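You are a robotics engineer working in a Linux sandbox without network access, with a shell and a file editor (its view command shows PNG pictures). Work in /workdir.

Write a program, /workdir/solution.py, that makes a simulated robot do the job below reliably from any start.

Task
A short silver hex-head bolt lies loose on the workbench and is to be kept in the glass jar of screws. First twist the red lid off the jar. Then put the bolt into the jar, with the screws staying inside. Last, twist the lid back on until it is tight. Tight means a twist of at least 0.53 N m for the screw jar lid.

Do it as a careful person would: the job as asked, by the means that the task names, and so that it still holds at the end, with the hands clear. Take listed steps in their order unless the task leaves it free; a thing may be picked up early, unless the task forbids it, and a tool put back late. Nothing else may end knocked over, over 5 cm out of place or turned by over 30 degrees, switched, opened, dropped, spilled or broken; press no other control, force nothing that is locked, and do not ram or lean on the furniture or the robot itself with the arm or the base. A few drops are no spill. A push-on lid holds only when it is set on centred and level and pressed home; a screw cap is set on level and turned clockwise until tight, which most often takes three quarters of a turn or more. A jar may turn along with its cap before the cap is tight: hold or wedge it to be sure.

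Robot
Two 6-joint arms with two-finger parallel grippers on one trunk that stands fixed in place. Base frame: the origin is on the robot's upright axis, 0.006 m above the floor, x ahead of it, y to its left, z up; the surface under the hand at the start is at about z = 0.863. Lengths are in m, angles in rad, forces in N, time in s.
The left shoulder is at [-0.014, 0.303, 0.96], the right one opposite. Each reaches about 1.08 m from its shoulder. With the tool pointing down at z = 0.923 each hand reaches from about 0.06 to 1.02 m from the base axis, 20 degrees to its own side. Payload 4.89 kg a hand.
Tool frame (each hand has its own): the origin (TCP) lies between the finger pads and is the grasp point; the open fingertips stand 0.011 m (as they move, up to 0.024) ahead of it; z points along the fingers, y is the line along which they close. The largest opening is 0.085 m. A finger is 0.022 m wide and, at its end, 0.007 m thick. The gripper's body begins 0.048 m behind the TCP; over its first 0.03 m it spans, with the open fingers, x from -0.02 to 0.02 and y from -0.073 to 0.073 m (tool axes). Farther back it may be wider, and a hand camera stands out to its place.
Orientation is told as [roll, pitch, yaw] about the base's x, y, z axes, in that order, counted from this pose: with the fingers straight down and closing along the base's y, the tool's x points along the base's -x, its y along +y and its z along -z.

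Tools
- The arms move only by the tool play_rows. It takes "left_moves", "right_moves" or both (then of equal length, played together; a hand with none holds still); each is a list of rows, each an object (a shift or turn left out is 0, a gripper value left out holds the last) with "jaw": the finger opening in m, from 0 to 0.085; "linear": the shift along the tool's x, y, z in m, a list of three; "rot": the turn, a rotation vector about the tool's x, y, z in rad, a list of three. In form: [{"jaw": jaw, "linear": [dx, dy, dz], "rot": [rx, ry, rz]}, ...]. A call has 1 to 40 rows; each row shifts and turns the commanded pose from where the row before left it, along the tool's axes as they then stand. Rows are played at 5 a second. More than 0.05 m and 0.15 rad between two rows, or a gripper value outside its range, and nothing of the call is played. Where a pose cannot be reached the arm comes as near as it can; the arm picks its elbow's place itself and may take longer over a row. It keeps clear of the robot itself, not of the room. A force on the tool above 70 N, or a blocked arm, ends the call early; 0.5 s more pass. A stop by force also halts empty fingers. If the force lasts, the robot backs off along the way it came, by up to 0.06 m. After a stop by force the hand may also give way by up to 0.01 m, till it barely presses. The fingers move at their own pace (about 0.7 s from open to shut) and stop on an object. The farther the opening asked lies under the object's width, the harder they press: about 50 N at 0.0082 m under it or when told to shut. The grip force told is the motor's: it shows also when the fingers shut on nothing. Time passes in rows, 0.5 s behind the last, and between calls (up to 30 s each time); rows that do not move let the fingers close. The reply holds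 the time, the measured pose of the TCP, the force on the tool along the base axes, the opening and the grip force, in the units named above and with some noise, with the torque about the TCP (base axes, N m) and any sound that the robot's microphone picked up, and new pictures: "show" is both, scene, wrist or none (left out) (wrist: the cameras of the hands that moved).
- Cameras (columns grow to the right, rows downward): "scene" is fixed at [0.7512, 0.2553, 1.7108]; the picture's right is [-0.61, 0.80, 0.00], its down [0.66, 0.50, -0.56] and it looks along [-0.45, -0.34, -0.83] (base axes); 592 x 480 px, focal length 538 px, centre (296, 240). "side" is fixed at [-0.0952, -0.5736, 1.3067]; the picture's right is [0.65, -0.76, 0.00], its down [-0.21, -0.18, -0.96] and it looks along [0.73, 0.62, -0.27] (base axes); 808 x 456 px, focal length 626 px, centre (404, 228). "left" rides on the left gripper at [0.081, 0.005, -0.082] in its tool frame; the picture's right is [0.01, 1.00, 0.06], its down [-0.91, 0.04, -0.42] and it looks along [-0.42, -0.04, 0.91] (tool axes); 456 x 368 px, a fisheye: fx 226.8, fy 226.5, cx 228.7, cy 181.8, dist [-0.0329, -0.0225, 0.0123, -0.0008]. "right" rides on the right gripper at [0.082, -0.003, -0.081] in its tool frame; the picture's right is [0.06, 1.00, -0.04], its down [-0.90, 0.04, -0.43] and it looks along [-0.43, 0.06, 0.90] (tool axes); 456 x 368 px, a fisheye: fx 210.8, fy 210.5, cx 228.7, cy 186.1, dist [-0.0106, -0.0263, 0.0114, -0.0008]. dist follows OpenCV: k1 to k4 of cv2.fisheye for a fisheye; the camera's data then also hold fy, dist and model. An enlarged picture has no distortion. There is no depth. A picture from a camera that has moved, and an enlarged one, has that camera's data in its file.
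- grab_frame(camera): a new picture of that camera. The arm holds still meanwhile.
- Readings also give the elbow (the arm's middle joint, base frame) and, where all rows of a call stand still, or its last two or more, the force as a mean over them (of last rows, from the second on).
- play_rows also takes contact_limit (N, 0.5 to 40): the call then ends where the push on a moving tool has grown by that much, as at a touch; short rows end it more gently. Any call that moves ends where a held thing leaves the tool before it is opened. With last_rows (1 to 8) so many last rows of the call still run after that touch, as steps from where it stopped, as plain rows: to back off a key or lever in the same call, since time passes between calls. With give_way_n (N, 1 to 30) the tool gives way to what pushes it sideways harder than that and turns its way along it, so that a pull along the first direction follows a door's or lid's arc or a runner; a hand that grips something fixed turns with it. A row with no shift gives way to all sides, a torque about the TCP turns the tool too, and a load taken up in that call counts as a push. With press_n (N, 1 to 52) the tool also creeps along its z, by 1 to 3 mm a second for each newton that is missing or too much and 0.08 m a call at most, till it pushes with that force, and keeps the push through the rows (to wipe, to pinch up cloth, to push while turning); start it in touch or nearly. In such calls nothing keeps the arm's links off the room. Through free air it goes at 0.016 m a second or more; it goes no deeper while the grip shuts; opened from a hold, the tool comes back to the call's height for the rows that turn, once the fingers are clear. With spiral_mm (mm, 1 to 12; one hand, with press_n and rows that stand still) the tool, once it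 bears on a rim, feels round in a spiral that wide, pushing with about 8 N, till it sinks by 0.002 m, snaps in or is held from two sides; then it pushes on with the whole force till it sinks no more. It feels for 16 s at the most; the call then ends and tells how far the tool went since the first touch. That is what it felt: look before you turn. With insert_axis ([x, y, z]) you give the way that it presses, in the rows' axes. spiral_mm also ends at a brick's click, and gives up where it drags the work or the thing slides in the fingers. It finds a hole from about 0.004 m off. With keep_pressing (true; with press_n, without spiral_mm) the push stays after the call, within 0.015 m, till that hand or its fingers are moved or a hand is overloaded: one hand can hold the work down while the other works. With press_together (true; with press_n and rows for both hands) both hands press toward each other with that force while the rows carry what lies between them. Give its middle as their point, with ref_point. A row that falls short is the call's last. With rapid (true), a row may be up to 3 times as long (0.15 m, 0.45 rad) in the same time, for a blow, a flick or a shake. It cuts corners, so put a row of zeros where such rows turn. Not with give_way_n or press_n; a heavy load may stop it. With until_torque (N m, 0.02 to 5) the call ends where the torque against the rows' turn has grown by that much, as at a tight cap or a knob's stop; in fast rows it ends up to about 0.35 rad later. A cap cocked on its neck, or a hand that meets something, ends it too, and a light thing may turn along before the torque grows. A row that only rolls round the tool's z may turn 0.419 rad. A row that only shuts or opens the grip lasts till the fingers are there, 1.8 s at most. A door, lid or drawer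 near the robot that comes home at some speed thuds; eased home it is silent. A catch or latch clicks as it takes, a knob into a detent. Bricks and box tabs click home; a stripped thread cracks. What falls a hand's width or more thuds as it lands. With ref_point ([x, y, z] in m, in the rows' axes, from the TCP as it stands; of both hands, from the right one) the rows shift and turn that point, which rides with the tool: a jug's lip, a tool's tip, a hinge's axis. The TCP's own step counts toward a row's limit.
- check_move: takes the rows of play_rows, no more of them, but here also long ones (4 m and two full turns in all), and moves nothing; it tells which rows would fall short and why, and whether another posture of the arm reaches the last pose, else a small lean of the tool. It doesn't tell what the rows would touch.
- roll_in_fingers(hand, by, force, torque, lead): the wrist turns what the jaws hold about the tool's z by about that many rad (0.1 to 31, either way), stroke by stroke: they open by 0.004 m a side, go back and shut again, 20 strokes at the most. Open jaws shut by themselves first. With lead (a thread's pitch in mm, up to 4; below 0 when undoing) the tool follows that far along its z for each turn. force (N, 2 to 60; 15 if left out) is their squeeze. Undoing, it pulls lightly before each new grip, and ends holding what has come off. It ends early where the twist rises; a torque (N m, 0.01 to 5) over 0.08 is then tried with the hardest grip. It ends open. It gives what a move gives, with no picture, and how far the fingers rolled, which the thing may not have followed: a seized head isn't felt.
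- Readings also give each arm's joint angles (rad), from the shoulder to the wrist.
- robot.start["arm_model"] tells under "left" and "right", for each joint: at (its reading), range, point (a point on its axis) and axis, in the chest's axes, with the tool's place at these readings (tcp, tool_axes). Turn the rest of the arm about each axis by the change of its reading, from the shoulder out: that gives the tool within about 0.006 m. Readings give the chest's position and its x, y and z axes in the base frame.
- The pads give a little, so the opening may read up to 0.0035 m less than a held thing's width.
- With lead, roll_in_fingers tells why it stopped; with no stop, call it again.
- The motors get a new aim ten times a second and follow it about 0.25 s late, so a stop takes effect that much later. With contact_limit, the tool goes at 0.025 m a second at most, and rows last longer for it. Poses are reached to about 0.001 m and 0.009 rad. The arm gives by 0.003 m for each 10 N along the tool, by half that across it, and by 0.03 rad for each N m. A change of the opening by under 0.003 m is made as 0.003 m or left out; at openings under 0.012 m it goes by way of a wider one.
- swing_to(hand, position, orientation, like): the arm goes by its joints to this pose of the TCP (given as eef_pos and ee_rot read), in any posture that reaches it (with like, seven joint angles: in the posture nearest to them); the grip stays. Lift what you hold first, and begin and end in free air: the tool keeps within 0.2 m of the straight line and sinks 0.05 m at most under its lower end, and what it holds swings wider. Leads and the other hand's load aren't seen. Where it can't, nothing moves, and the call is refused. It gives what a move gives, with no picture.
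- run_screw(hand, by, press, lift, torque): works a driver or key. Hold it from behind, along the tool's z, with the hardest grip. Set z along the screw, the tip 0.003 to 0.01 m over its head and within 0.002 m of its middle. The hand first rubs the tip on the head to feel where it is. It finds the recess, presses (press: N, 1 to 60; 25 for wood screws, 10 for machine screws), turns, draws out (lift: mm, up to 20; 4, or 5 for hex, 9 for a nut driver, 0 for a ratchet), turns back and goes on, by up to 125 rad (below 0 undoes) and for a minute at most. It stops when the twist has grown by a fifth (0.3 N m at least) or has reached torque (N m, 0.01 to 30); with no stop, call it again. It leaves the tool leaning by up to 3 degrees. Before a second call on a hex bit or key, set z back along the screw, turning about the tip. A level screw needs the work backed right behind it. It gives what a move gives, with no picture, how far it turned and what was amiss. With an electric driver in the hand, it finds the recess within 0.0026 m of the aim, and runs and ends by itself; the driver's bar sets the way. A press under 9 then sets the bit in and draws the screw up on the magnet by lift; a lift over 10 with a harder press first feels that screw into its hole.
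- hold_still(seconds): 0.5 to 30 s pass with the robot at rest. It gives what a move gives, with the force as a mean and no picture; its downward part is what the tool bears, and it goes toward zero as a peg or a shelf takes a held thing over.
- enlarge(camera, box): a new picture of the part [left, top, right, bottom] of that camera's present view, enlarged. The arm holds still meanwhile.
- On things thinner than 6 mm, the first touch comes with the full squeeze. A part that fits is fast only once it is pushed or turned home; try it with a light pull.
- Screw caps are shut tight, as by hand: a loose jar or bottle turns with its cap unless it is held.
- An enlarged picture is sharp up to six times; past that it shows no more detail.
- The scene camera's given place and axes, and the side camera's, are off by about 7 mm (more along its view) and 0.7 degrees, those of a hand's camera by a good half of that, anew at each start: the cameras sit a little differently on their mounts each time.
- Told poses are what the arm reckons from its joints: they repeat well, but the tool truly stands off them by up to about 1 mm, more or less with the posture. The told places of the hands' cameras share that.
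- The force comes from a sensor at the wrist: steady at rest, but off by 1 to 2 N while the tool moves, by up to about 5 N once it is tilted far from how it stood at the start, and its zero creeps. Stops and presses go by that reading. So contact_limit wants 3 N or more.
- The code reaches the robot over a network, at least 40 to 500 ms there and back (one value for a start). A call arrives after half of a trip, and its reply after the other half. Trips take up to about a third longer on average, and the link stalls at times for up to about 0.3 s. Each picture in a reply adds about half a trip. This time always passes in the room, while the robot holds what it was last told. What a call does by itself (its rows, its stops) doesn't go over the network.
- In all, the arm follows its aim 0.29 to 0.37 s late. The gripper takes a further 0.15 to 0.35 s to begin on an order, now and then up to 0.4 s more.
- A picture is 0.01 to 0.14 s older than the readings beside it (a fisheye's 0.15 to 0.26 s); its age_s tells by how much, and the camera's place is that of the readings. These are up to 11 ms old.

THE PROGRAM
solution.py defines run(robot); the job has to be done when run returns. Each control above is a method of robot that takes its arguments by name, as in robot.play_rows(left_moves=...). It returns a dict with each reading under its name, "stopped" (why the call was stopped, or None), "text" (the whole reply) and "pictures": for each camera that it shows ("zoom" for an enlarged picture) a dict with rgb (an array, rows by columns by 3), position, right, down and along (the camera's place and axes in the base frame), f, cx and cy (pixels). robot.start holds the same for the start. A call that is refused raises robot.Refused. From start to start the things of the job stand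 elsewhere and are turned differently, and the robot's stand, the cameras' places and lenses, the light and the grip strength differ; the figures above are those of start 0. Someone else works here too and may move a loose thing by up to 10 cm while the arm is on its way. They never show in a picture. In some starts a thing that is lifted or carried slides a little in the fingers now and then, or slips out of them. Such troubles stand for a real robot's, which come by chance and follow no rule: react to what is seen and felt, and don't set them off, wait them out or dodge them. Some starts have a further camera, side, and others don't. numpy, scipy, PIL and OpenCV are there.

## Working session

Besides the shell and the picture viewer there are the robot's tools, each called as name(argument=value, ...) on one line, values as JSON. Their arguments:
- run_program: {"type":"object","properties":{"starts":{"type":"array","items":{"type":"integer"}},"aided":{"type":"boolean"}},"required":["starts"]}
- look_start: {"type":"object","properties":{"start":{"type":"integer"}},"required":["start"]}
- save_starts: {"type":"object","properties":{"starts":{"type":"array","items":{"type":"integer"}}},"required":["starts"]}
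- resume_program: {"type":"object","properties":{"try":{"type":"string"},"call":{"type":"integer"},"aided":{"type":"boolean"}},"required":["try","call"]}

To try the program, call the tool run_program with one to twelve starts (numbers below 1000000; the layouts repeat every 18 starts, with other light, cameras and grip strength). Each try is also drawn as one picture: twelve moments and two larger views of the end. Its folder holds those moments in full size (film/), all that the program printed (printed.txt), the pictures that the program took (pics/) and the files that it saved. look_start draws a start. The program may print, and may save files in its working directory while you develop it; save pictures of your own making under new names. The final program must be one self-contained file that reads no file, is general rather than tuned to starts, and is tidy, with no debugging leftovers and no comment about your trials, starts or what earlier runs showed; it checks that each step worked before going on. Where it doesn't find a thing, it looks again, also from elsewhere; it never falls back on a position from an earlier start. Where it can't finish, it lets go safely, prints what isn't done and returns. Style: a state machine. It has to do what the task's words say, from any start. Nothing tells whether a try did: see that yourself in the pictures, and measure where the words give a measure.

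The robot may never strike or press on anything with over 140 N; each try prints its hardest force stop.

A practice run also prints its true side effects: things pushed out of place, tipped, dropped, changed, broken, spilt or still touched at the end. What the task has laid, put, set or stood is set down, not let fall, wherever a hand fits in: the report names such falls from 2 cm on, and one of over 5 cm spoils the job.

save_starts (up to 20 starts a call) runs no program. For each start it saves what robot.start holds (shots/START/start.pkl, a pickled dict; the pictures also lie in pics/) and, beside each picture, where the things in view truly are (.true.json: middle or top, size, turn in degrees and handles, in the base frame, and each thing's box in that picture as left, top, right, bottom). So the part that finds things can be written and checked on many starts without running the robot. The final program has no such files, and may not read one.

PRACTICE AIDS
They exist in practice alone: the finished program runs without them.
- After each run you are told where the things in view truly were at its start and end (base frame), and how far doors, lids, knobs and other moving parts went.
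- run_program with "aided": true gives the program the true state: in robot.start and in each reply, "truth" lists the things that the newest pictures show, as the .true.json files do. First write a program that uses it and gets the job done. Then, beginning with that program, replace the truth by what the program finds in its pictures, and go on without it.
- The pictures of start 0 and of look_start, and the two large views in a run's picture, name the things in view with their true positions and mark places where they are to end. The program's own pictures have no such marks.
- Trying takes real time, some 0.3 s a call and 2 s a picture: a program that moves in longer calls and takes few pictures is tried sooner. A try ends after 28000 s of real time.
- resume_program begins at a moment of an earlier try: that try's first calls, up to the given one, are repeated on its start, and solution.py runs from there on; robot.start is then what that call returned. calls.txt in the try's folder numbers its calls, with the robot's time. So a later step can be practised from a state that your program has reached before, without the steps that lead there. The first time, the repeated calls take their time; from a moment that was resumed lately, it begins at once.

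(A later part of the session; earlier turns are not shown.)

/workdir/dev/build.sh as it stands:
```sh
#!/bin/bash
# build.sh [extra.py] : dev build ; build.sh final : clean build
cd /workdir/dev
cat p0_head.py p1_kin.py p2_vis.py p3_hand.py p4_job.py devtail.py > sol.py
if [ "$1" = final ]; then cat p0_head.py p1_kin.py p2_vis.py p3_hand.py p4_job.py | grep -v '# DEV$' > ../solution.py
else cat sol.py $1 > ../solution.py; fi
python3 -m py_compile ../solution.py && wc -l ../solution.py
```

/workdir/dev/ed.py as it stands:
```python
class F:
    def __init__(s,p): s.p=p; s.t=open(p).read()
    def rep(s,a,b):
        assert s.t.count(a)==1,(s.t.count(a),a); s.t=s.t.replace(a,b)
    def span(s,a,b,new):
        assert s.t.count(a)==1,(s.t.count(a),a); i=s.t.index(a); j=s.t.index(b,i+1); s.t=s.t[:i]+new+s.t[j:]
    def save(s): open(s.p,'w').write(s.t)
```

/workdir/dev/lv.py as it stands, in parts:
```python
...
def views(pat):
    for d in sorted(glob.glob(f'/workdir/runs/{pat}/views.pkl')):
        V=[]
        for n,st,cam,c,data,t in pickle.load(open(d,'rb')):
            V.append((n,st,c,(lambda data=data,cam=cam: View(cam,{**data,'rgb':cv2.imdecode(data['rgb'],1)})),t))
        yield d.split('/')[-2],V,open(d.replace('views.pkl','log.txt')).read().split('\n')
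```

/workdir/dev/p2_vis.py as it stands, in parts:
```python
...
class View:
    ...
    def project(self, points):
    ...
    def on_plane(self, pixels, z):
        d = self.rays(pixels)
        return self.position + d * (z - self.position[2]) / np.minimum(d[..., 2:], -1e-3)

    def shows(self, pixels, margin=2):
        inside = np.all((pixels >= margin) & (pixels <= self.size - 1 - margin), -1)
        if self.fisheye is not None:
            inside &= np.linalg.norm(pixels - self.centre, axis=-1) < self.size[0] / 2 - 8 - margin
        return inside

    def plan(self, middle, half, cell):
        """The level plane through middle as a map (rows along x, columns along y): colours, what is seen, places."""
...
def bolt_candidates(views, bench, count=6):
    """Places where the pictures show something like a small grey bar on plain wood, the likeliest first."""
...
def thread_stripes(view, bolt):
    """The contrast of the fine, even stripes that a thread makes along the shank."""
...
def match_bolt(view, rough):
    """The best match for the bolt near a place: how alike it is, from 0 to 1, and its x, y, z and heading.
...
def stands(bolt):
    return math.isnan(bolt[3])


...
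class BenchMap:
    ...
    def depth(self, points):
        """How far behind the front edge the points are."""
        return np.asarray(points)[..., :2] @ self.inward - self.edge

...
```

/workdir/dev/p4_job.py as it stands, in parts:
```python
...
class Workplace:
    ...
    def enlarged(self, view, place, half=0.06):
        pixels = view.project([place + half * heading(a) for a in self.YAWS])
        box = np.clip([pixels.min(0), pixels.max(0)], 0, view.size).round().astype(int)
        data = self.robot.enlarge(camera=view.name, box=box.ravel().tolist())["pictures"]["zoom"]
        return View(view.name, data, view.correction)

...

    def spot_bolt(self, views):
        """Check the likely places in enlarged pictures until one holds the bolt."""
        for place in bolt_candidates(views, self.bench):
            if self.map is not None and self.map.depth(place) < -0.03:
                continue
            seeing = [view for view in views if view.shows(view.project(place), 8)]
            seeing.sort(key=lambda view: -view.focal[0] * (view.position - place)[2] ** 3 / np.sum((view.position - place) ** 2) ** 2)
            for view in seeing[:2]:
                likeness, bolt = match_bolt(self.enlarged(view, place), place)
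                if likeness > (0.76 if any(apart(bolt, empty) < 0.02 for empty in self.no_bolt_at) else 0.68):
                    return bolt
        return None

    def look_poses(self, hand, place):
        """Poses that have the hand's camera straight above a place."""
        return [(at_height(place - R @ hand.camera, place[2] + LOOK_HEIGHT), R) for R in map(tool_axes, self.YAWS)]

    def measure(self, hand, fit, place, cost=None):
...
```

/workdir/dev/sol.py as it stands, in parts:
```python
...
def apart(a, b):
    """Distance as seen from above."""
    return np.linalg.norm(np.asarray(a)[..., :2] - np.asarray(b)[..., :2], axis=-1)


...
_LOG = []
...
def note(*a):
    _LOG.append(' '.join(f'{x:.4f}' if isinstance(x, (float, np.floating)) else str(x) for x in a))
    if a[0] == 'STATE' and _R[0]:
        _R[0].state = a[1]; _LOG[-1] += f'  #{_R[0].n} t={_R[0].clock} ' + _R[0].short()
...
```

```bash
cd /workdir && cat dev/p1_kin.py dev/p2_vis.py
```

```text
class Kinematics:
    """Closed-form kinematics of one arm, from the robot's own arm model."""

    def __init__(self, model, chest, chest_axes):
        axes = np.array(chest_axes, float).T
        self.at = np.array(model["at"], float)
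        self.range = np.array(model["range"], float)
        self.point = np.array(model["point"]) @ axes.T + chest
        self.axis = np.array(model["axis"]) @ axes.T
        self.tcp = axes @ model["tcp"] + chest
        self.tool = axes @ np.array(model["tool_axes"]).T
        p, a = self.point, self.axis
        self.across = unit(a[1] * [1, 1, 0])
        self.out = np.cross(self.across, UP)
        self.upper = self.in_plane(p[3] - p[1])
        self.fore = self.in_plane(p[4] - p[3])
        self.offset = (p[5] - p[0]) @ self.across
        self.link = (p[6] - p[5]) @ a[5]
        self.length = (self.tcp - p[5]) @ self.tool[:, 2]

    def in_plane(self, v):
        return complex(v @ self.out, v[2])

    def forward(self, q):
        """Points on the joint axes, the TCP and the tool axes at these readings."""
        R, t, points = np.eye(3), np.zeros(3), []
        for p, a, d in zip(self.point, self.axis, np.asarray(q) - self.at):
            points.append(R @ p + t)
            step = turn(a * d)
            R, t = R @ step, t + R @ (p - step @ p)
        return np.array(points), R @ self.tcp + t, R @ self.tool

    def inverse(self, position, R, flip=1):
        """Readings for a pose with the elbow up, or None; flip picks one of the two wrist postures."""
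        a = self.axis
        wrist = position - self.length * R[:, 2] - self.point[0]
        radius = math.hypot(wrist[0], wrist[1])
        if radius < abs(self.offset) + 0.02:
            return None
        pan = math.atan2(wrist[1], wrist[0]) - math.asin(self.offset / radius) - math.atan2(self.out[1], self.out[0])
        back = turn(-UP * pan)
        wrist, R = back @ wrist, back @ R
        link = np.cross(self.across, R[:, 2])
        if np.linalg.norm(link) < 1e-3:
            return None
        link = unit(link) * flip * np.sign(np.cross(self.across, self.tool[:, 2]) @ a[5])
        goal = self.in_plane(wrist - self.link * link)
        bend = (abs(goal) ** 2 - abs(self.upper) ** 2 - abs(self.fore) ** 2) / (2 * abs(self.upper) * abs(self.fore))
        if abs(bend) > 1:
            return None
        elbow = math.acos(bend) + np.angle(self.fore / self.upper)
        shoulder = np.angle((self.upper + self.fore * np.exp(-1j * elbow)) / goal)
        pitch = np.angle(self.in_plane(a[5]) / self.in_plane(link))
        R = turn(-self.across * pitch) @ R
        swing = math.atan2(np.cross(self.tool[:, 2], R[:, 2]) @ a[5], self.tool[:, 2] @ R[:, 2])
        R = turn(-a[5] * swing) @ R
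        roll = math.atan2(np.cross(self.tool[:, 0], R[:, 0]) @ a[6], self.tool[:, 0] @ R[:, 0])
        sign = np.sign(a @ self.across)
        q = self.at + [pan * np.sign(a[0][2]), shoulder, 0, elbow * sign[3], (pitch - shoulder - elbow) * sign[4], swing, roll]
        middle = self.range.mean(1)
        q = middle + wrap(q - middle)
        return q if np.all((q >= self.range[:, 0] - 1e-9) & (q <= self.range[:, 1] + 1e-9)) else None


# ---------------------------------------------------------------- seeing

class View:
    """A picture with its camera."""

    def __init__(self, name, data, correction=0.0):
        self.name, self.rgb = name, np.asarray(data["rgb"], np.uint8)
        self.correction = correction
        self.position = np.array(data["position"], float) + correction
        self.axes = np.array([data["right"], data["down"], data["along"]], float)
        self.focal = np.array([data["f"], data.get("fy", data["f"])], float)
        self.centre = np.array([data["cx"], data["cy"]], float)
        self.fisheye = [*data["dist"][::-1], 1.0] if data.get("model") == "fisheye" else None
        self.size = np.array(self.rgb.shape[1::-1])

    def project(self, points):
        d = (np.asarray(points, float) - self.position) @ self.axes.T
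        if self.fisheye is None:
            scale = 1 / np.maximum(d[..., 2], 1e-3)
        else:
            r = np.maximum(np.hypot(d[..., 0], d[..., 1]), 1e-9)
            angle = np.arctan2(r, d[..., 2])
            scale = angle * np.polyval(self.fisheye, np.minimum(angle, 1.5) ** 2) / r
        return self.centre + self.focal * d[..., :2] * scale[..., None]

    def rays(self, pixels):
        d = (np.asarray(pixels, float) - self.centre) / self.focal
        if self.fisheye is not None:
            angle = r = np.maximum(np.linalg.norm(d, axis=-1, keepdims=True), 1e-9)
            for _ in range(8):
                angle = r / np.polyval(self.fisheye, angle ** 2)
            d = d * np.tan(np.minimum(angle, 1.55)) / r
        d = np.concatenate([d, np.ones_like(d[..., :1])], -1) @ self.axes
        return d / np.linalg.norm(d, axis=-1, keepdims=True)

    def on_plane(self, pixels, z):
        d = self.rays(pixels)
        return self.position + d * (z - self.position[2]) / np.minimum(d[..., 2:], -1e-3)

    def shows(self, pixels, margin=2):
        inside = np.all((pixels >= margin) & (pixels <= self.size - 1 - margin), -1)
        if self.fisheye is not None:
            inside &= np.linalg.norm(pixels - self.centre, axis=-1) < self.size[0] / 2 - 8 - margin
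        return inside

    def plan(self, middle, half, cell):
        """The level plane through middle as a map (rows along x, columns along y): colours, what is seen, places."""
        nx, ny = np.broadcast_to(np.round(np.asarray(half) / cell).astype(int), 2)
        i, j = np.mgrid[-nx:nx + 1, -ny:ny + 1]
        places = middle + cell * np.dstack([i, j, 0 * i])
        pixels = self.project(places).astype(np.float32)
        rgb = cv2.remap(self.rgb, pixels[..., 0], pixels[..., 1], cv2.INTER_LINEAR, borderMode=cv2.BORDER_REPLICATE)
        return rgb, self.shows(pixels), places


def blur(image, sigma):
    return cv2.GaussianBlur(image.astype(np.float32), (0, 0), sigma)


def disc(radius):
    r = int(round(radius))
    return cv2.getStructuringElement(cv2.MORPH_ELLIPSE, (2 * r + 1, 2 * r + 1))


def wood_colour(view):
    """The usual colour of the bench in this picture."""
    u, v = np.mgrid[4:view.size[0]:8, 4:view.size[1]:8].reshape(2, -1)
    colours = view.rgb[v, u].astype(float) + 1
    near = np.all(np.abs(view.on_plane(np.c_[u, v], BENCH_Z)[:, :2] - AREA_MIDDLE) < 0.7 * AREA_HALF, axis=1)
    plain = (colours @ [1, -2, 1] < 0.2 * colours[:, 0]) & (colours[:, 1] > 0.6 * np.percentile(colours[:, 1], 80))
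    return np.median(colours[plain & near if np.sum(plain & near) > 50 else plain], axis=0) if plain.any() else WOOD


def redness(rgb, wood):
    """Near 0 on wood and grey things, up to about 0.8 on the lid, whatever the colour of the light."""
    balanced = blur(rgb, 0.9) * (WOOD / wood)
    return ((balanced @ [1, -2, 1]) / (balanced[..., 0] + 25)).astype(np.float32)


def lid_outline(top, axes=np.eye(3)):
    """Points on the lid's upper and lower edge; the third of the axes points up through it."""
    angles = np.arange(120) * math.pi / 60
    edge = top + LID_RADIUS * (np.outer(np.cos(angles), axes[:, 0]) + np.outer(np.sin(angles), axes[:, 1]))
    return np.vstack([edge, edge - LID_HEIGHT * axes[:, 2]])


def lid_sightings(view, z):
    """Red patches of the lid's size and shape, as (weight, place of the top), if that is at height z."""
    red, found = redness(view.rgb, wood_colour(view)), []
    for level in (0.07, 0.12, 0.2, 0.35):
        mask = cv2.morphologyEx((red > level).astype(np.uint8), cv2.MORPH_OPEN, disc(2))
        count, labels, stats, centres = cv2.connectedComponentsWithStats(mask)
        for k in np.flatnonzero(stats[1:, cv2.CC_STAT_AREA] > 80) + 1:
            top = at_height(view.on_plane(centres[k], z - LID_HEIGHT / 2), z)
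            if np.any(np.abs(top[:2] - AREA_MIDDLE) > AREA_HALF):
                continue
            shape, patch = np.zeros_like(mask), labels == k
            cv2.fillConvexPoly(shape, cv2.convexHull(view.project(lid_outline(top)).round().astype(np.int32)), 1)
            overlap = np.sum(patch & (shape > 0)) / np.sum(patch | (shape > 0))
            if overlap > 0.5:
                found.append((overlap ** 4 * min(1.0, np.percentile(red[patch], 85) / 0.3), top))
    return [s for s in found if not any(t[0] > s[0] and np.linalg.norm(t[1] - s[1]) < 0.04 for t in found)]


def find_lid(views, z):
    """Roughly where the top of the red lid is, given its likely height; None if no picture shows it."""
    sightings = [s for view in views for s in lid_sightings(view, z)]
    groups = [[s for s in sightings if np.linalg.norm(s[1] - top) < 0.05] for _, top in sightings]
    best = max(groups, key=lambda group: sum(s[0] for s in group), default=[])
    if sum(s[0] for s in best) < 0.15:
        return None
    return np.average([s[1] for s in best], axis=0, weights=[s[0] for s in best])


def fit_circle(view, rough):
    """Middle of the red lid, or of the red ring on the jar's neck, seen from straight above; None if absent."""
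    wood, cell = wood_colour(view), 0.001
    rgb, seen, places = view.plan(rough, 0.07, cell)
    red = np.clip(redness(rgb, wood), 0, 0.3) * seen
    distance = np.hypot(*np.mgrid[-42:43, -42:43]) * cell
    best = (-1.0, None, None)
    for radius in LID_RADIUS * np.arange(0.88, 1.13, 0.03):
        inner, outer = (np.float32(abs(distance - radius - shift) < 0.0012) for shift in (-0.0014, 0.003))
        score = cv2.filter2D(red.astype(np.float32), -1, inner / inner.sum() - outer / outer.sum(), borderType=cv2.BORDER_CONSTANT)
        if score.max() > best[0]:
            best = (score.max(), places.reshape(-1, 3)[np.argmax(score)], radius)
    _, middle, radius = best
    spokes = np.array([heading(a) for a in np.arange(90) * 2 * math.pi / 90])
    radii = radius + np.arange(-0.003, 0.003, 0.0001)
    pixels = view.project(middle + spokes[:, None] * radii[:, None])
    profiles = map_coordinates(redness(view.rgb, wood), [pixels[..., 1], pixels[..., 0]], order=1, mode="nearest")
    drop = profiles[:, :-8] - profiles[:, 8:]
    edge = (middle + spokes * radii[4 + np.argmax(drop, axis=1), None])[drop.max(axis=1) > 0.03]
    if len(edge) < 50:
        return None
    fit = least_squares(lambda c: apart(edge, c) - c[2], [*middle[:2], radius], loss="cauchy", f_scale=0.0003, x_scale=0.001)
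    return at_height(fit.x, rough[2]) if np.sum(abs(fit.fun) < 0.0006) >= 50 else None


def lid_from_the_side(view, expected):
    """Where the lid is, by the bearings of its two sides in a level view; None if it isn't about there."""
    mask = cv2.morphologyEx(np.uint8(redness(view.rgb, wood_colour(view)) > 0.3), cv2.MORPH_OPEN, disc(3))
    labels = cv2.connectedComponents(mask)[1]
    pixel = view.project(expected + LID_RADIUS * unit((view.position - expected) * [1, 1, 0]) - UP * LID_HEIGHT / 2)
    if not view.shows(pixel) or not mask[int(pixel[1]), int(pixel[0])]:
        return None
    rays = view.rays(np.argwhere(labels == labels[int(pixel[1]), int(pixel[0])])[:, ::-1])
    right, left = np.percentile(np.arctan2(rays[:, 1], rays[:, 0]), [0.2, 99.8])
    return at_height(view.position + heading((left + right) / 2) * LID_RADIUS / math.sin((left - right) / 2), expected[2])


def lid_in_fingers(view, p, R):
    """The gripped lid's top in the tool's axes and its tilt about the tool's y, by its outline; None if that is hidden."""
    red = redness(view.rgb, WOOD)
    pixel = np.linalg.norm(view.position - p) / view.focal[0]
    mask = cv2.morphologyEx(np.uint8(red > 0.55 * np.percentile(red, 88)), cv2.MORPH_OPEN, disc(0.007 / pixel))
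    contours = cv2.findContours(mask, cv2.RETR_EXTERNAL, cv2.CHAIN_APPROX_NONE)[0]
    if not contours:
        return None
    rough = max(contours, key=cv2.contourArea)[::4, 0]
    spokes = rough[:, None] + (rough - rough.mean(0))[:, None] * np.linspace(-0.1, 0.1, 61)[:, None]
    drops = -np.gradient(map_coordinates(red, [spokes[..., 1], spokes[..., 0]], order=3, mode="nearest"), axis=1)
    ways = np.array([heading(a)[:2] for a in np.arange(120) * math.pi / 60]).T
    extents = spokes[np.arange(len(rough)), np.argmax(drops, axis=1)] @ ways

    def misses(v):
        outline = lid_outline(p + R @ v[:3], R @ turn([0, v[3], 0]) @ DOWN)
        return np.max(extents - np.max(view.project(outline) @ ways, axis=0), axis=1) * pixel

    pose = [0, 0, LID_GRIP, 0]
    for scale in (0.003, 0.001, 0.0003):
        pose = least_squares(misses, pose, loss="cauchy", f_scale=scale, x_scale=[0.001, 0.001, 0.001, 0.03]).x
    note('inhand', pose, np.mean(abs(misses(pose)) < 0.0006))  # DEV
    return pose if np.mean(abs(misses(pose)) < 0.0006) > 0.6 else None


def bar(length, width, angle, cell, size, shift=(0.0, 0.0)):
    """A soft-edged rectangle about the middle of a small map."""
    i, j = np.mgrid[-size:size + 1, -size:size + 1] * cell - np.reshape(shift[:2], (2, 1, 1))
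    along, across = i * math.cos(angle) + j * math.sin(angle), j * math.cos(angle) - i * math.sin(angle)
    return (np.clip((length / 2 - abs(along)) / cell + 0.5, 0, 1) * np.clip((width / 2 - abs(across)) / cell + 0.5, 0, 1)).astype(np.float32)


def steel_map(rgb, cell):
    """How much greyer than the wood round it each cell of a map is, and how much it differs at all."""
    wood = cv2.medianBlur(rgb, int(0.06 / cell) | 1)
    change = np.log((blur(rgb, 0.7) + 12) / (wood + 12.0))
    greyer = change[..., 2] - change[..., 0]
    return greyer.astype(np.float32), np.abs(change.mean(-1)).astype(np.float32)


def bolt_candidates(views, bench, count=6):
    """Places where the pictures show something like a small grey bar on plain wood, the likeliest first."""
    cell, total = 0.002, 0.0
    for view in views:
        rgb, seen, places = view.plan(at_height(AREA_MIDDLE, bench + SHANK / 2), AREA_HALF, cell)
        greyer, shade = steel_map(rgb, cell)
        odd = np.minimum(np.maximum(greyer, 0) + 0.35 * shade, 0.35)
        busy = np.minimum(np.abs(greyer) + 0.35 * shade, 0.35)
        score = 0.0
        for angle in np.arange(12) * math.pi / 12:
            inner = bar(BOLT_LENGTH - 0.004, SHANK, angle, cell, 24)
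            around = bar(BOLT_LENGTH + 0.036, 0.046, angle, cell, 24) - bar(BOLT_LENGTH + 0.016, 0.026, angle, cell, 24)
            score = np.maximum(score, cv2.filter2D(odd, -1, inner / inner.sum()) - 2 * cv2.filter2D(busy, -1, around / around.sum()))
        total = total + blur(cv2.dilate(score * seen, disc(0.010 / cell)), 0.004 / cell)
    found = []
    for _ in range(count):
        k = np.unravel_index(np.argmax(total), total.shape)
        found.append(places[k])
        total[np.linalg.norm(places - places[k], axis=-1) < 0.04] = 0
    return found


def thread_stripes(view, bolt):
    """The contrast of the fine, even stripes that a thread makes along the shank."""
    along, step = heading(bolt[3]), 0.0002
    lines = bolt[:3] + np.outer(np.arange(-0.014, 0.016, step), along) + np.arange(-3, 4)[:, None, None] * 0.001 * np.cross(UP, along)
    pixels = view.project(lines)
    light = map_coordinates(np.log(view.rgb.mean(-1) + 12), [pixels[..., 1], pixels[..., 0]], order=1, mode="nearest")
    taper = np.hanning(light.shape[1])
    spectrum = abs(np.fft.rfft((light - light.mean(1, keepdims=True)) * taper, 512)).mean(0) / taper.sum()
    per_mm = np.fft.rfftfreq(512, step * 1000)
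    band = spectrum[(per_mm > 0.28) & (per_mm < 0.62)]
    return band.max() - 2 * np.median(band)


def match_bolt(view, rough):
    """The best match for the bolt near a place: how alike it is, from 0 to 1, and its x, y, z and heading.

    The heading runs from head to tip; it is nan for a bolt that stands on its head.
    """
    cell, size = 0.0008, 42
    fine, _, _ = view.plan(rough, 0.072, cell / 2)
    rgb, seen, places = view.plan(rough, 0.072, cell)
    greyer, shade = steel_map(rgb, cell)
    light = np.log(fine.mean(-1) + 12)
    glitter = blur(abs(blur(light, 0.7) - blur(light, 2.5)), 1.5)[::2, ::2]
    steel = np.float32(np.clip((greyer + 0.15 * shade + glitter) / 0.25, 0, 1) * seen)

    def likeness(part, outline, angle, shift=np.zeros(2)):
        length, width, head = outline
        at_head = shift - heading(angle)[:2] * (length - head) / 2
        shape = np.maximum(bar(length, width, angle, cell, size, shift), bar(head, HEAD, angle, cell, size, at_head))
        window = bar(length + 0.014, HEAD + 0.009, angle, cell, size, shift)
        shape = (shape - shape.sum() / window.sum()) * window
        match, total, squares = (cv2.matchTemplate(a, k, cv2.TM_CCORR) for a, k in ((part, shape), (part, window), (part ** 2, window)))
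        return match / np.linalg.norm(shape) / np.sqrt(np.maximum(squares - total ** 2 / window.sum(), 0) + 0.01 * window.sum())

    def best(outline, angles):
        scores = np.array([likeness(steel, outline, angle) for angle in angles])
        n, i, j = np.unravel_index(np.argmax(scores), scores.shape)
        part = steel[i:i + 2 * size + 1, j:j + 2 * size + 1]
        fit = minimize(lambda v: -likeness(part, outline, angles[n] + 0.06 * v[2], v[:2] * cell).item(), np.zeros(3),
                       method="Nelder-Mead", options={"initial_simplex": np.eye(4, 3), "xatol": 0.05, "fatol": 1e-3})
        return -fit.fun, np.array([*(places[i + size, j + size, :2] + fit.x[:2] * cell), rough[2], wrap(angles[n] + 0.06 * fit.x[2])])

    lying = best((BOLT_LENGTH, SHANK, HEAD_LENGTH), np.arange(48) * math.pi / 24)
    foot, height = lying[1][:2], view.position[2] - rough[2]
    nearer = height / (height - BOLT_LENGTH + SHANK / 2)
    for _ in range(3):
        slant = (foot - view.position[:2]) * (nearer - 1)
        length = min(np.linalg.norm(slant) + HEAD, BOLT_LENGTH)
        score, middle = best((length, SHANK * nearer ** 0.7, HEAD - 0.002), [math.atan2(slant[1], slant[0])])
        foot = middle[:2] - slant / 2
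    smooth = 1 - np.clip(thread_stripes(view, lying[1]) / 0.008, 0, 1)
    note('boltfit', lying[0], smooth, score)  # DEV
    return max((lying[0] - 0.12 * smooth, lying[1]), (score - 0.08, np.array([*foot, rough[2], math.nan])), key=lambda m: m[0])


def stands(bolt):
    return math.isnan(bolt[3])


def fit_bolt(view, rough):
    likeness, bolt = match_bolt(view, rough)
    return bolt if likeness >= 0.66 else None


def jar_contents(view, ring):
    """A map of the open jar that is dark over the thin screws and light over anything broad."""
    cell = 0.0004
    light = np.log(view.plan(ring - UP * (RING_TOP - SCREWS_TOP), 0.034, cell)[0].mean(-1) + 12)
    inside = np.hypot(*np.indices(light.shape) - len(light) // 2) * cell < 0.031
    broad = cv2.erode(blur(light, 1.5), disc(0.002 / cell))
    return (broad - np.median(broad[inside])) * inside


def bolt_was_added(before, after):
    """Whether a broad bar now lies where only screws could be seen before."""
    bars = [bar(0.024, 0.004, angle, 0.0004, 32) for angle in np.arange(18) * math.pi / 18]
    lighter = max(cv2.filter2D(after - before, -1, b / b.sum()).max() for b in bars)
    note('added', lighter)  # DEV
    return lighter > 0.5


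class BenchMap:
    """Where the bench top is, and how far each place on it is from the things that lie about."""

    CELL = 0.004
    MIDDLE, HALF = np.array([0.56, 0.0]), np.array([0.36, 0.64])

    def __init__(self, views, bench, jar, bolt):
        middle, steps, plain = at_height(self.MIDDLE, bench), [], []
        for view in views:
            rgb, seen, places = view.plan(middle, self.HALF, self.CELL)
            shade = np.log(blur(rgb, 1.0) + 20)
            steps.append((np.linalg.norm(np.gradient(shade, axis=0), axis=-1), seen))
            plain.append(seen & self.bare(rgb, wood_colour(view)))
        self.places = places[..., :2]
        self.inward, self.edge = self.front_edge(steps, [jar[:2], bolt[:2]])
        beyond = self.depth(self.places) < 0.025
        own = (np.linalg.norm(self.places - jar[:2], axis=-1) < 0.052) | (np.linalg.norm(self.places - bolt[:2], axis=-1) < 0.04)
        free = np.any([cv2.morphologyEx((p | beyond | own).astype(np.uint8), cv2.MORPH_OPEN, disc(0.036 / self.CELL)) for p in plain], axis=0)
        self.gap = cv2.distanceTransform(cv2.medianBlur(free.astype(np.uint8), 5), cv2.DIST_L2, 5) * self.CELL

    @staticmethod
    def bare(rgb, wood):
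        """Cells of the bench's colour with no outline in them; scratches and soft stains don't count."""
        change = np.log((cv2.medianBlur(rgb, 5) + 20.0) / (wood + 20))
        slope = np.linalg.norm(np.gradient(blur(change, 0.8), axis=(0, 1)), axis=(0, -1))
        return (slope < 0.075) & (np.abs(change[..., 0] - change[..., 2]) < 0.25) & (change.mean(-1) > -0.55)

    def front_edge(self, steps, on_bench):
        """The long straight outline in front of things known to be on the bench: its inward normal and offset."""
        best = (-1.0, None, None)
        offsets, along = np.arange(0.24, 0.66, self.CELL), np.arange(-0.45, 0.45, 0.01)
        for angle in np.arange(-0.45, 0.45, 0.01):
            inward = heading(angle)[:2]
            i, j = self.index(offsets[:, None, None] * inward + along[:, None] * [-inward[1], inward[0]])
            score = 0.0
            for step, seen in steps:
                strength = np.sum(np.minimum(step, 0.1)[i, j] * seen[i, j], axis=1) / (seen[i, j].sum(axis=1) + 15)
                score = score + maximum_filter1d(strength, 5) + 0.2 * strength
            score = score * (offsets < np.min(np.dot(on_bench, inward)))
            if score.max() > best[0]:
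                best = (score.max(), inward, offsets[np.argmax(score)])
        return best[1:]

    def index(self, points):
        cells = np.round((np.asarray(points)[..., :2] - self.places[0, 0]) / self.CELL).astype(int)
        return tuple(np.moveaxis(np.clip(cells, 0, np.array(self.places.shape[:2]) - 1), -1, 0))

    def depth(self, points):
        """How far behind the front edge the points are."""
        return np.asarray(points)[..., :2] @ self.inward - self.edge

    def room(self, points):
        """How far the points are from other things, seen from above."""
        return self.gap[self.index(points)]
```

```bash
cd /workdir && cat dev/lv.py dev/t9.py; ./lg 13 18 | head -60; ls shots | tr '\n' ' '
```

```text
import pickle,glob,re,cv2,numpy as np,sol
from sol import *
def views(pat):
    for d in sorted(glob.glob(f'/workdir/runs/{pat}/views.pkl')):
        V=[]
        for n,st,cam,c,data,t in pickle.load(open(d,'rb')):
            V.append((n,st,c,(lambda data=data,cam=cam: View(cam,{**data,'rgb':cv2.imdecode(data['rgb'],1)})),t))
        yield d.split('/')[-2],V,open(d.replace('views.pkl','log.txt')).read().split('\n')
from lv import *
import sys
from multiprocessing import Pool
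cv2.setNumThreads(1)
J=[]
for pat in sys.argv[1:]:
  for name,V,L in views(pat):
    z=float(re.findall(r'jar\[[^]]*, ([\d.]+)\]',L[0])[0])-.049+.005
    for n,st,c,mk,t in V:
        if c=='zoom' and st in('survey','locate_bolt','find_bolt'): J.append((name,n,mk(),t.get('short hex bolt'),z))
def f(k):
    name,n,v,b,z=J[k]; place=v.on_plane(v.size/2.,z); s,x=match_bolt(v,place)
    top=apart(v.position,place)<.02
    return k,s,x,top,apart(x,b['centre']) if b else 9,sol._LOG[-1]
with Pool() as P: Rr=P.map(f,range(len(J)))
T=[r for r in Rr if r[4]<.025]; F=[r for r in Rr if r[4]>=.025]
ly=lambda r:J[r[0]][3]['tilt']<45
print('true top',sorted(round(float(r[1]),2) for r in T if r[3] and ly(r))[:25],'maxerr',max(r[4] for r in T if r[3] and ly(r)))
print('true other',sorted(round(float(r[1]),2) for r in T if not r[3] and ly(r))[:25])
print('wrong kind/heading',[(J[r[0]][:2],r[3],r[5]) for r in T if ly(r) and not abs(wrap(r[2][3]-np.radians(J[r[0]][3]['yaw'])))<.2])
print('standing',[(int(r[3]),r[5][8:],round(float(r[4]),3)) for r in T if not ly(r)][:14])
F.sort(key=lambda r:-r[1]); print('false',[(round(float(r[1]),2),'S' if np.isnan(r[2][3]) else 'L') for r in F[:24]])
ims=[]
for r in F[:12]+sorted(T,key=lambda r:r[1])[:6]:
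    v=J[r[0]][2]; im=v.rgb[...,::-1].copy(); cv2.circle(im,tuple(v.project(r[2][:3]).astype(int).tolist()),5,(0,255,0),2); im=cv2.resize(im,(240,240)); cv2.putText(im,f'{J[r[0]][0][9:]}#{J[r[0]][1]} {r[5][8:]}',(2,14),0,.5,(255,255,255),1); ims.append(im)
while len(ims)%6: ims.append(ims[0]*0)
cv2.imwrite('/workdir/pics/m.png',np.vstack([np.hstack(ims[i:i+6]) for i in range(0,len(ims),6)]))
STATE survey #0 t=0 bolt[.499,.186,.871]y39t0 lid[.506,-.189,.957]y-164t0
boltfit .6103 1.0000 .5816
boltfit .6936 1.0000 .8179
survey [ .5005 -.1973 .868 ] [ .3728 -.2467 .873 nan] right .3840 [ .9988 -.05 ]
STATE measure_jar #7 t=6.6 bolt[.499,.186,.871]y39t0 lid[.506,-.189,.957]y-164t0
measured fit_circle [ .5044 -.1935 .97 ]
measured fit_circle [ .5023 -.1874 .97 ]
measured fit_circle [ .5113 -.1863 .97 ]
calibrated [ .507 -.189 -.005 .0001] [ .0001 .0001 -.0001 . -. -.0001]
bench .8632
STATE hold_jar #20 t=30.2 bolt[.499,.186,.871]y39t0 lid[.506,-.189,.957]y-164t0
bearing -.5500 [ .904 .244 . 1.716 .34 -1.925 .016]
side [ .5043 -.1866 .9652] [-.0002 -.0006 -.0035]
STATE unscrew #29 t=49.5 bolt[.499,.186,.871]y39t0 lid[.506,-.189,.957]y-164t0
measured fit_circle [ .5124 -.1911 .9652]
measured fit_circle [ .5024 -.1941 .9652]
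measured fit_circle [ .5032 -.1834 .9652]
calibrated [ .5064 -.189 -.0049 .0042] [ .0001 -.0001 . .0001 -.0001 -.0001]
STATE park_lid #44 t=81.7 bolt[.499,.186,.871]y39t0 lid[.506,-.189,.986]y164t0
STATE look_into_jar #48 t=93.8 bolt[.499,.186,.871]y39t0 lid[.472,-.304,.871]y95t0
measured fit_circle [ .5065 -.1889 .9482]
STATE locate_bolt #51 t=96.5 bolt[.499,.186,.871]y39t0 lid[.472,-.304,.871]y95t0
boltfit .6621 1.0000 .4397
measured fit_bolt None
boltfit .5901 1.0000 .4035
boltfit .5981 1.0000 .5265
boltfit .5300 1.0000 .4832
boltfit .5678 .7720 .5943
boltfit .5954 .8395 .5833
boltfit .5620 1.0000 .5325
boltfit .2710 1.0000 .1961
boltfit .8073 .0000 .6832
STATE locate_bolt #64 t=101.7 bolt[.499,.186,.871]y39t0 lid[.472,-.304,.871]y95t0
boltfit .8514 .0000 .7763
measured fit_bolt [.4991 .1865 .8682 .6721]
boltfit .8240 .0000 .6425
measured fit_bolt [.4979 .1855 .8682 .6826]
slide [-.0492 .0087 . ]
STATE look_into_jar #75 t=127.9 bolt[.499,.186,.871]y39t0 lid[.472,-.304,.871]y95t0
measured fit_circle [ .4579 -.1805 .9482]
STATE locate_bolt #78 t=131.4 bolt[.499,.186,.871]y39t0 lid[.472,-.304,.871]y95t0
boltfit .8550 .0000 .6654
measured fit_bolt [.4986 .1855 .8682 .6791]
STATE relay_bolt #81 t=134.6 bolt[.499,.186,.871]y39t0 lid[.472,-.304,.871]y95t0
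pinch [ . . -.008]
STATE locate_bolt #89 t=151.5 bolt[.499,.186,.871]y39t0 lid[.472,-.304,.871]y95t0
slide [ .0492 -.0087 -. ]
STATE end #95 t=166.4 bolt[.499,.186,.871]y39t0 lid[.472,-.304,.871]y95t0
cpu 13.8109
0 1 10 11 12 13 14 15 16 17 18 19 2 20 21 22 23 24 25 26 27 28 29 3 30 31 32 33 34 35 36 37 38 39 4 40 41 42 43 44 45 46 47 48 49 5 50 51 52 53 6 61 67 7 79 8 85 9 
```

```bash
cd /workdir/dev && ../build.sh && timeout 900 python3 t9.py '01[013]_*'; cd ..; python3 - <<'E'
import json,glob
s=set()
for f in glob.glob('shots/*/pics/*scene*.true.json'):
    d=json.load(open(f))
    for t in (d if isinstance(d,list) else d.get('things',d.get('truth',[]))):
        if 'bolt' in t['name']: s.add(t.get('tilt'))
print(s)
E
```

```text
{0}bash: ../build.sh: No such file or directory
```

View /workdir/pics/m.png

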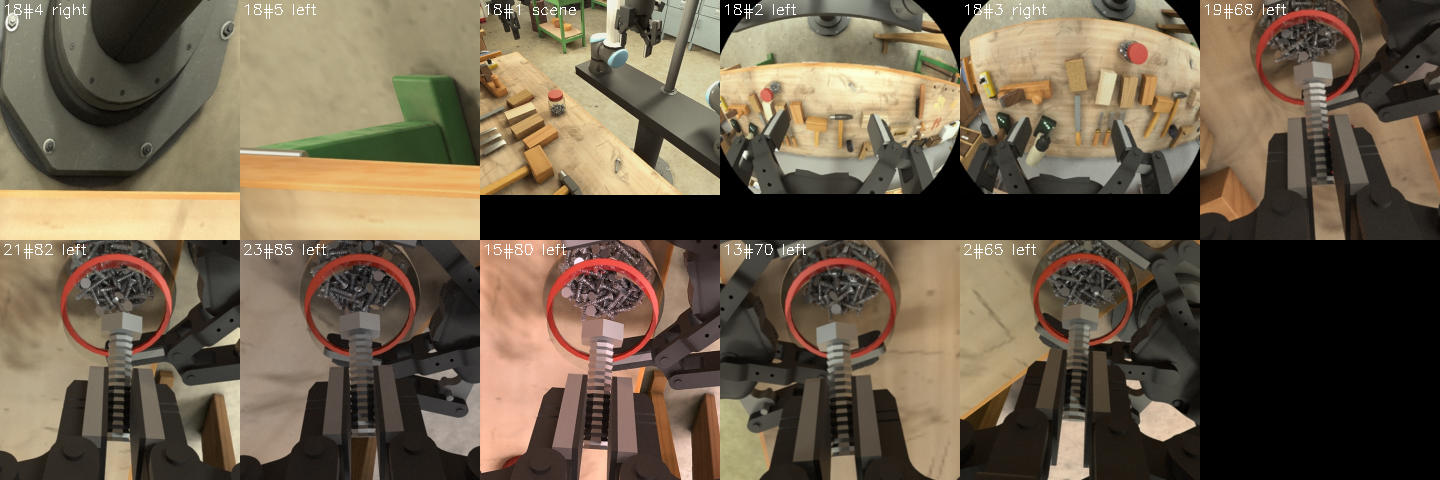

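```bash
cd /workdir/dev && python3 - <<'E'
from ed import F
f=F('p2_vis.py')
f.rep('''    smooth = 1 - np.clip(thread_stripes(view, lying[1]) / 0.008, 0, 1)
    note('boltfit', lying[0], smooth, score)  # DEV
    return max((lying[0] - 0.12 * smooth, lying[1]), (score - 0.08, np.array([*foot, rough[2], math.nan])), key=lambda m: m[0])
''','''    smooth = 1 - np.clip(thread_stripes(view, lying[1]) / 0.008, 0, 1)
    around = np.log(rgb[abs(apart(places, middle) - 0.04) < 0.008] + 12.0)
    not_bare = np.mean(np.abs(around - np.median(around, axis=0)).max(axis=1) > 0.35)
    note('boltfit', lying[0], smooth, score, not_bare)  # DEV
    standing = np.array([*foot, rough[2], math.nan])
    return max((lying[0] - 0.12 * smooth, lying[1]), (score - 0.08 - 0.3 * not_bare, standing), key=lambda m: m[0])
''')
f.save()
E
./build.sh && timeout 550 python3 t9.py '01[013]_*'
```

```text
1397 ../solution.py
true top [0.78, 0.78, 0.79, 0.81, 0.81, 0.81, 0.81, 0.81, 0.82, 0.83, 0.84, 0.84, 0.85, 0.85, 0.86, 0.86, 0.86, 0.86, 0.86, 0.86, 0.87, 0.87, 0.87, 0.87, 0.87] maxerr 0.0072858813816806724
true other [0.64, 0.71, 0.73, 0.77, 0.77, 0.8, 0.81, 0.81, 0.81, 0.81, 0.82, 0.82, 0.82, 0.83, 0.84, 0.84, 0.85, 0.85, 0.85, 0.86, 0.88, 0.88, 0.89, 0.89, 0.89]
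wrong kind/heading [(('011_start11', 83), np.True_, 'boltfit 0.8096 0.0000 0.5922 0.0110')]
standing [(1, '0.5214 1.0000 0.8414 0.0000', 0.003), (0, '0.5197 1.0000 0.8453 0.0000', 0.003), (0, '0.7188 0.8311 0.8533 0.0000', 0.007), (0, '0.7088 1.0000 0.8434 0.0002', 0.007), (0, '0.8415 0.0000 0.8969 0.0700', 0.002), (1, '0.4685 0.8912 0.8778 0.0000', 0.004), (1, '0.4649 0.9912 0.8765 0.0000', 0.004), (0, '0.7137 1.0000 0.8461 0.0000', 0.007), (0, '0.7105 1.0000 0.8467 0.0000', 0.007), (0, '0.8433 0.0000 0.8975 0.0459', 0.002), (1, '0.4722 1.0000 0.8853 0.0000', 0.004), (1, '0.4734 0.7770 0.8837 0.0000', 0.004), (0, '0.7093 0.9165 0.8439 0.0000', 0.007), (0, '0.7082 1.0000 0.8449 0.0002', 0.007)]
false [(0.72, 'S'), (0.6, 'L'), (0.57, 'L'), (0.57, 'L'), (0.56, 'L'), (0.56, 'L'), (0.56, 'L'), (0.56, 'S'), (0.56, 'L'), (0.54, 'L'), (0.54, 'L'), (0.53, 'L'), (0.53, 'L'), (0.53, 'L'), (0.53, 'L'), (0.53, 'L'), (0.53, 'L'), (0.53, 'S'), (0.53, 'L'), (0.53, 'L'), (0.52, 'L'), (0.52, 'L'), (0.51, 'L'), (0.51, 'L')]
```

View /workdir/pics/m.png

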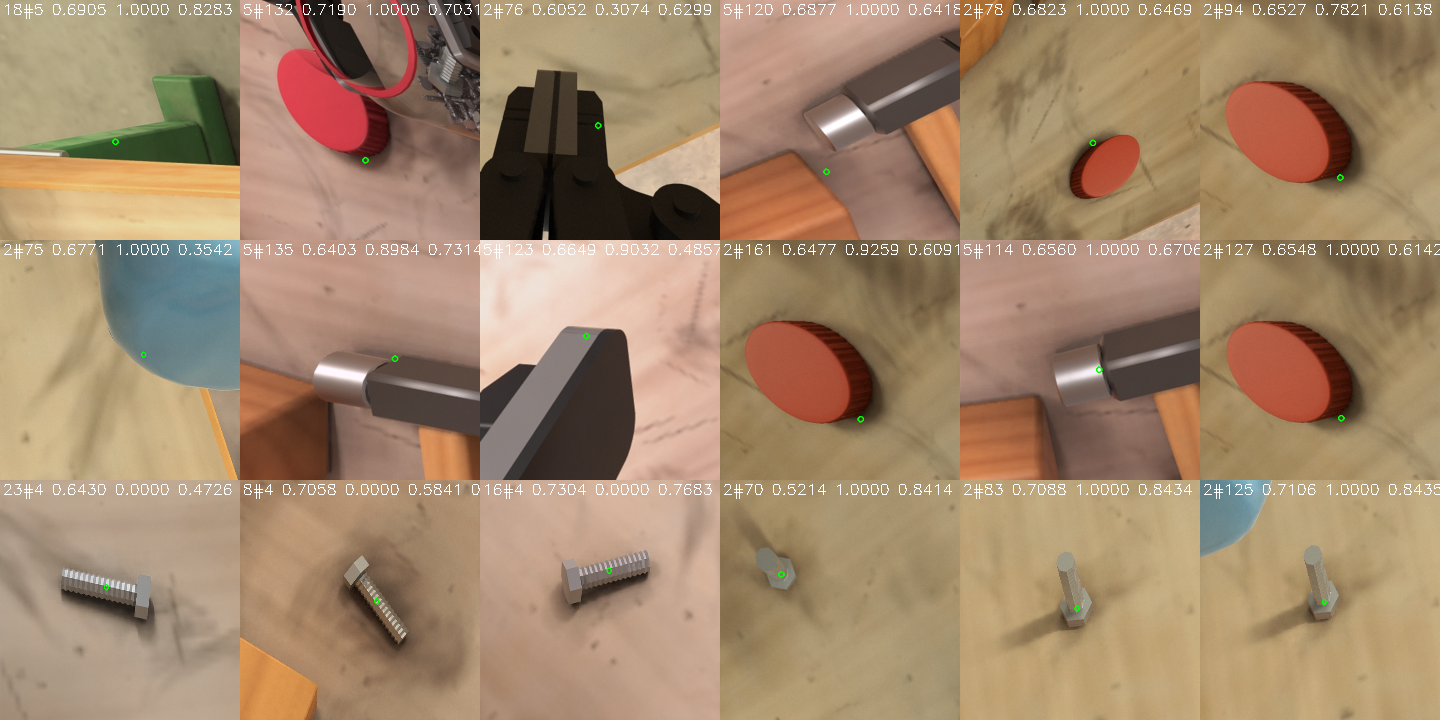

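```bash
cd /workdir/dev && cat > t11.py <<'E'
from lv import *
for name,V,L in views('013_start18'):
    for n,st,c,mk,t in V:
        if n==5:
            v=mk(); place=v.on_plane(v.size/2.,.873); print(v.size,place,match_bolt(v,place),sol._LOG[-1])
            rgb,seen,_=v.plan(place,.072,.0004); cv2.imwrite('/workdir/pics/m.png',np.hstack([rgb[...,::-1],cv2.resize(v.rgb[...,::-1],rgb.shape[:2])]))
E
python3 t11.py
```

```text
[456 456] [ 0.3596 -0.2414  0.873 ] (np.float64(0.6132764763853014), array([ 0.3735, -0.254 ,  0.873 ,     nan])) boltfit 0.6988 1.0000 0.7219 0.0953
```

View /workdir/pics/m.png

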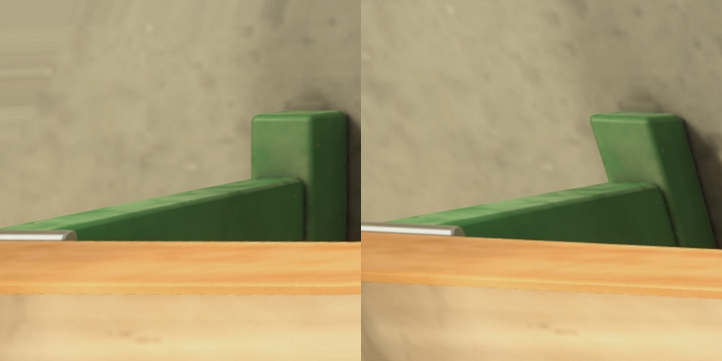

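```bash
cd /workdir/dev && python3 - <<'E'
from ed import F
f=F('p2_vis.py')
f.rep('''    not_bare = np.mean(np.abs(around - np.median(around, axis=0)).max(axis=1) > 0.35)
    note('boltfit', lying[0], smooth, score, not_bare)  # DEV
''','''    mottled = np.std(around[:, 0] - around[:, 2])
    note('boltfit', lying[0], smooth, score, mottled)  # DEV
''')
f.rep("score - 0.08 - 0.3 * not_bare","score - 0.06 - 0.8 * mottled")
f.save()
f=F('p4_job.py')
f.span('    def spot_bolt(self, views):','    def look_poses','''    def spot_bolt(self, views):
        """Check the likely places in enlarged pictures; gives the first clear match for the bolt, else the best fair one."""
        fair = [(0.68, None)]
        for place in bolt_candidates(views, self.bench):
            if self.map is not None and self.map.depth(place) < -0.03:
                continue
            seeing = [view for view in views if view.shows(view.project(place), 8)]
            seeing.sort(key=lambda view: -view.focal[0] * (view.position - place)[2] ** 3 / np.sum((view.position - place) ** 2) ** 2)
            for view in seeing[:2]:
                likeness, bolt = match_bolt(self.enlarged(view, place), place)
                likeness -= 0.08 * any(apart(bolt, empty) < 0.02 for empty in self.no_bolt_at)
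                if likeness > 0.76 and not stands(bolt):
                    return bolt
                fair.append((likeness, bolt))
        return max(fair, key=lambda match: match[0])[1]

''')
f.save()
E
./build.sh && timeout 550 python3 t9.py '01[013]_*' | cut -c1-900
```

```text
1400 ../solution.py
true top [0.78, 0.78, 0.79, 0.81, 0.81, 0.81, 0.81, 0.81, 0.82, 0.83, 0.84, 0.84, 0.85, 0.85, 0.86, 0.86, 0.86, 0.86, 0.86, 0.86, 0.87, 0.87, 0.87, 0.87, 0.87] maxerr 0.0072858813816806724
true other [0.64, 0.71, 0.73, 0.77, 0.77, 0.8, 0.81, 0.81, 0.81, 0.81, 0.82, 0.82, 0.82, 0.83, 0.84, 0.84, 0.85, 0.85, 0.85, 0.86, 0.88, 0.88, 0.89, 0.89, 0.89]
wrong kind/heading [(('011_start11', 83), np.True_, 'boltfit 0.8096 0.0000 0.5922 0.0306')]
standing [(1, '0.5214 1.0000 0.8414 0.0409', 0.003), (0, '0.5197 1.0000 0.8453 0.0400', 0.003), (0, '0.7188 0.8311 0.8533 0.0349', 0.007), (0, '0.7088 1.0000 0.8434 0.0289', 0.007), (0, '0.8415 0.0000 0.8969 0.0461', 0.002), (1, '0.4685 0.8912 0.8778 0.0299', 0.004), (1, '0.4649 0.9912 0.8765 0.0300', 0.004), (0, '0.7137 1.0000 0.8461 0.0280', 0.007), (0, '0.7105 1.0000 0.8467 0.0287', 0.007), (0, '0.8433 0.0000 0.8975 0.0410', 0.002), (1, '0.4722 1.0000 0.8853 0.0298', 0.004), (1, '0.4734 0.7770 0.8837 0.0298', 0.004), (0, '0.7093 0.9165 0.8439 0.0281', 0.007), (0, '0.7082 1.0000 0.8449 0.0287', 0.007)]
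false [(0.62, 'S'), (0.6, 'L'), (0.57, 'L'), (0.57, 'L'), (0.56, 'L'), (0.56, 'L'), (0.56, 'L'), (0.56, 'L'), (0.54, 'L'), (0.54, 'L'), (0.53, 'L'), (0.53, 'L'), (0.53, 'L'), (0.53, 'L'), (0.53, 'L'), (0.53, 'L'), (0.53, 'L'), (0.53, 'L'), (0.53, 'L'), (0.52, 'S'), (0.52, 'L'), (0.52, 'L'), (0.51, 'L'), (0.51, 'L')]
```

```bash
cd /workdir && python3 sm.py 13 11 | cut -c1-330; python3 - <<'E'
import json,glob
for s in range(18):
    d=json.load(open(glob.glob(f'shots/{s}/pics/*scene*.true.json')[0]))
    T={t['name']:t for t in (d if isinstance(d,list) else d.get('things',d.get('truth',[])))}
    j=[t for n,t in T.items() if n.endswith('jar')]; b=[t for n,t in T.items() if 'bolt' in n]
    print(s,j and j[0]['centre'],b and b[0]['centre'],end=' | ')
E
```

```text
2 sv mj hj un pk lk lb tb in lk tl se ti fi  tw ['1.16 7 4.79'] seat [12.0, 3.0] slid [[0, 0, -2, -24]] add ['0.98'] !EXTRA #93 {'the left tool went since the first touch': [-0.0007, 0.0003, -0.0088]}  3 (left hand): it sank an t 271.4 OK
7 sv mj hj un pk lk lb tb in lk tl se ti fi  tw ['1.10 6 4.77'] seat [12.9, 4.3] slid [] add ['1.18'] !EXTRA #94 {'the left tool went since the first touch': [0.0006, -0.0009, -0.0083]}  3 (left hand): it sank an t 236.2 OK
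13 sv mj hj un pk lk lb tb in lk tl se ti fi  tw ['1.06 14 4.89'] seat [9.7, 0.3] slid [[-1, 0, -1, -42]] add ['1.09'] jarMOVED0.15@28 lidMOVED0.15@28 !EXTRA #97 {'the left tool went since the first touch': [-0.0009, 0.0024, 0.0002]} None t 310.8 OK
14 sv mj hj un pk lk lb RL lb tb in lk tl se ti fi  tw ['1.06 6 4.77'] seat [2.7] slid [[0, 0, -5, 8]] add ['0.75'] t 272.8 OK
15 sv mj hj un pk lk lb RL lb tb in lk tl se ti fi  tw ['1.18 22 4.75'] seat [1.9] slid [] add ['1.07'] t 310.1 OK
16 sv mj hj un pk lk lb tb in lk tl se ti fi  tw ['1.14 6 4.77'] seat [5.1] slid [] add ['0.94'] t 263.6 OK
17 sv mj hj un pk lk lb RL lb tb in lk tl se ti fi  tw ['1.10 6 4.75'] seat [3.3] slid [] add ['0.83'] t 266.2 OK
18 sv mj hj un pk lk lb lb lk lb RL lb  tw [] seat [] slid [] add [] jarMOVED0.05@75 jarMOVED0.05@92 t 166.4 While letting go: the right arm didn't get where it was sent
Stopped b
19 sv mj hj un pk lk lb tb in lk tl se ti fi  tw ['1.10 6 4.76'] seat [2.7] slid [] add ['0.85'] t 237.0 OK
20 sv mj hj un pk lk lb tb in lk tl se ti fi  tw ['1.06 7 4.80'] seat [4.6] slid [] add ['1.04'] t 257.8 OK
21 sv mj hj un pk lk lb RL lb tb in lk tl se ti fi  tw ['1.18 6 4.76'] seat [3.7] slid [[0, 0, 1, -39]] add ['1.00'] t 293.6 OK
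23 sv mj hj un pk lk lb RL lb tb in lk tl se ti fi  tw ['1.01 23 4.77'] seat [3.0] slid [] add ['1.10'] t 349.6 OK
0 [0.507, -0.188, 0.912] [0.499, 0.186, 0.871] | 1 [0.42, -0.247, 0.925] [0.459, 0.03, 0.884] | 2 [0.501, 0.032, 0.92] [0.677, 0.156, 0.88] | 3 [0.487, -0.042, 0.916] [0.543, 0.345, 0.876] | 4 [0.486, -0.072, 0.916] [0.624, 0.118, 0.875] | 5 [0.529, 0.017, 0.917] [0.534, 0.183, 0.876] | 6 [0.587, 0.004, 0.925] [0.617, 0.187, 0.884] | 7 [0.613, 0.095, 0.922] [0.642, 0.176, 0.881] | 8 [0.399, -0.143, 0.918] [0.488, -0.045, 0.877] | 9 [0.595, -0.142, 0.91] [0.415, 0.299, 0.869] | 10 [0.456, -0.045, 0.926] [0.597, 0.288, 0.885] | 11 [0.462, -0.19, 0.923] [0.596, 0.393, 0.882] | 12 [0.484, -0.305, 0.911] [0.592, 0.239, 0.87] | 13 [0.619, -0.341, 0.918] [0.534, 0.265, 0.877] | 14 [0.51, 0.02, 0.927] [0.487, 0.269, 0.886] | 15 [0.502, -0.105, 0.926] [0.558, -0.004, 0.885] | 16 [0.56, -0.172, 0.923] [0.562, 0.063, 0.882] | 17 [0.501, -0.148, 0.925] [0.631, 0.212, 0.884] | Traceback (most recent call last):
  File "/workdir/sm.py", line 20, in <module>
    print(d.split('_')[-1][5:],' '.join(st),'tw',[' '.join(y[:4] for y in x.split()[:3]) for x in tw],'seat',[round(float(x)*1000,1) for x in g('seat')],'slid',[x for x in [np.round(np.array(x.strip('[]').split(),float)*1000).astype(int).tolist() for x in g('slid')] if max(map(abs,x[:3]))>1 or abs(x[3])>25],'add',[x[:4] for x in g('added')],*ev,*[re.sub(r'stopped in row|; the commanded.*','',l.strip())[:110] for l in L if '!' in l[:4]], 't',re.findall(r't=([\d.]+)',[l for l in L if l.startswith('STATE end')][0])[0], open(d+'/printed.txt').read().strip()[:70].replace('Done: the bolt is in the jar and the lid is tight.','OK'))
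                                                                                                                    ~~~~~^^^
ValueError: could not convert string to float: 'True [ 0.      0.     -0.0017]'
```

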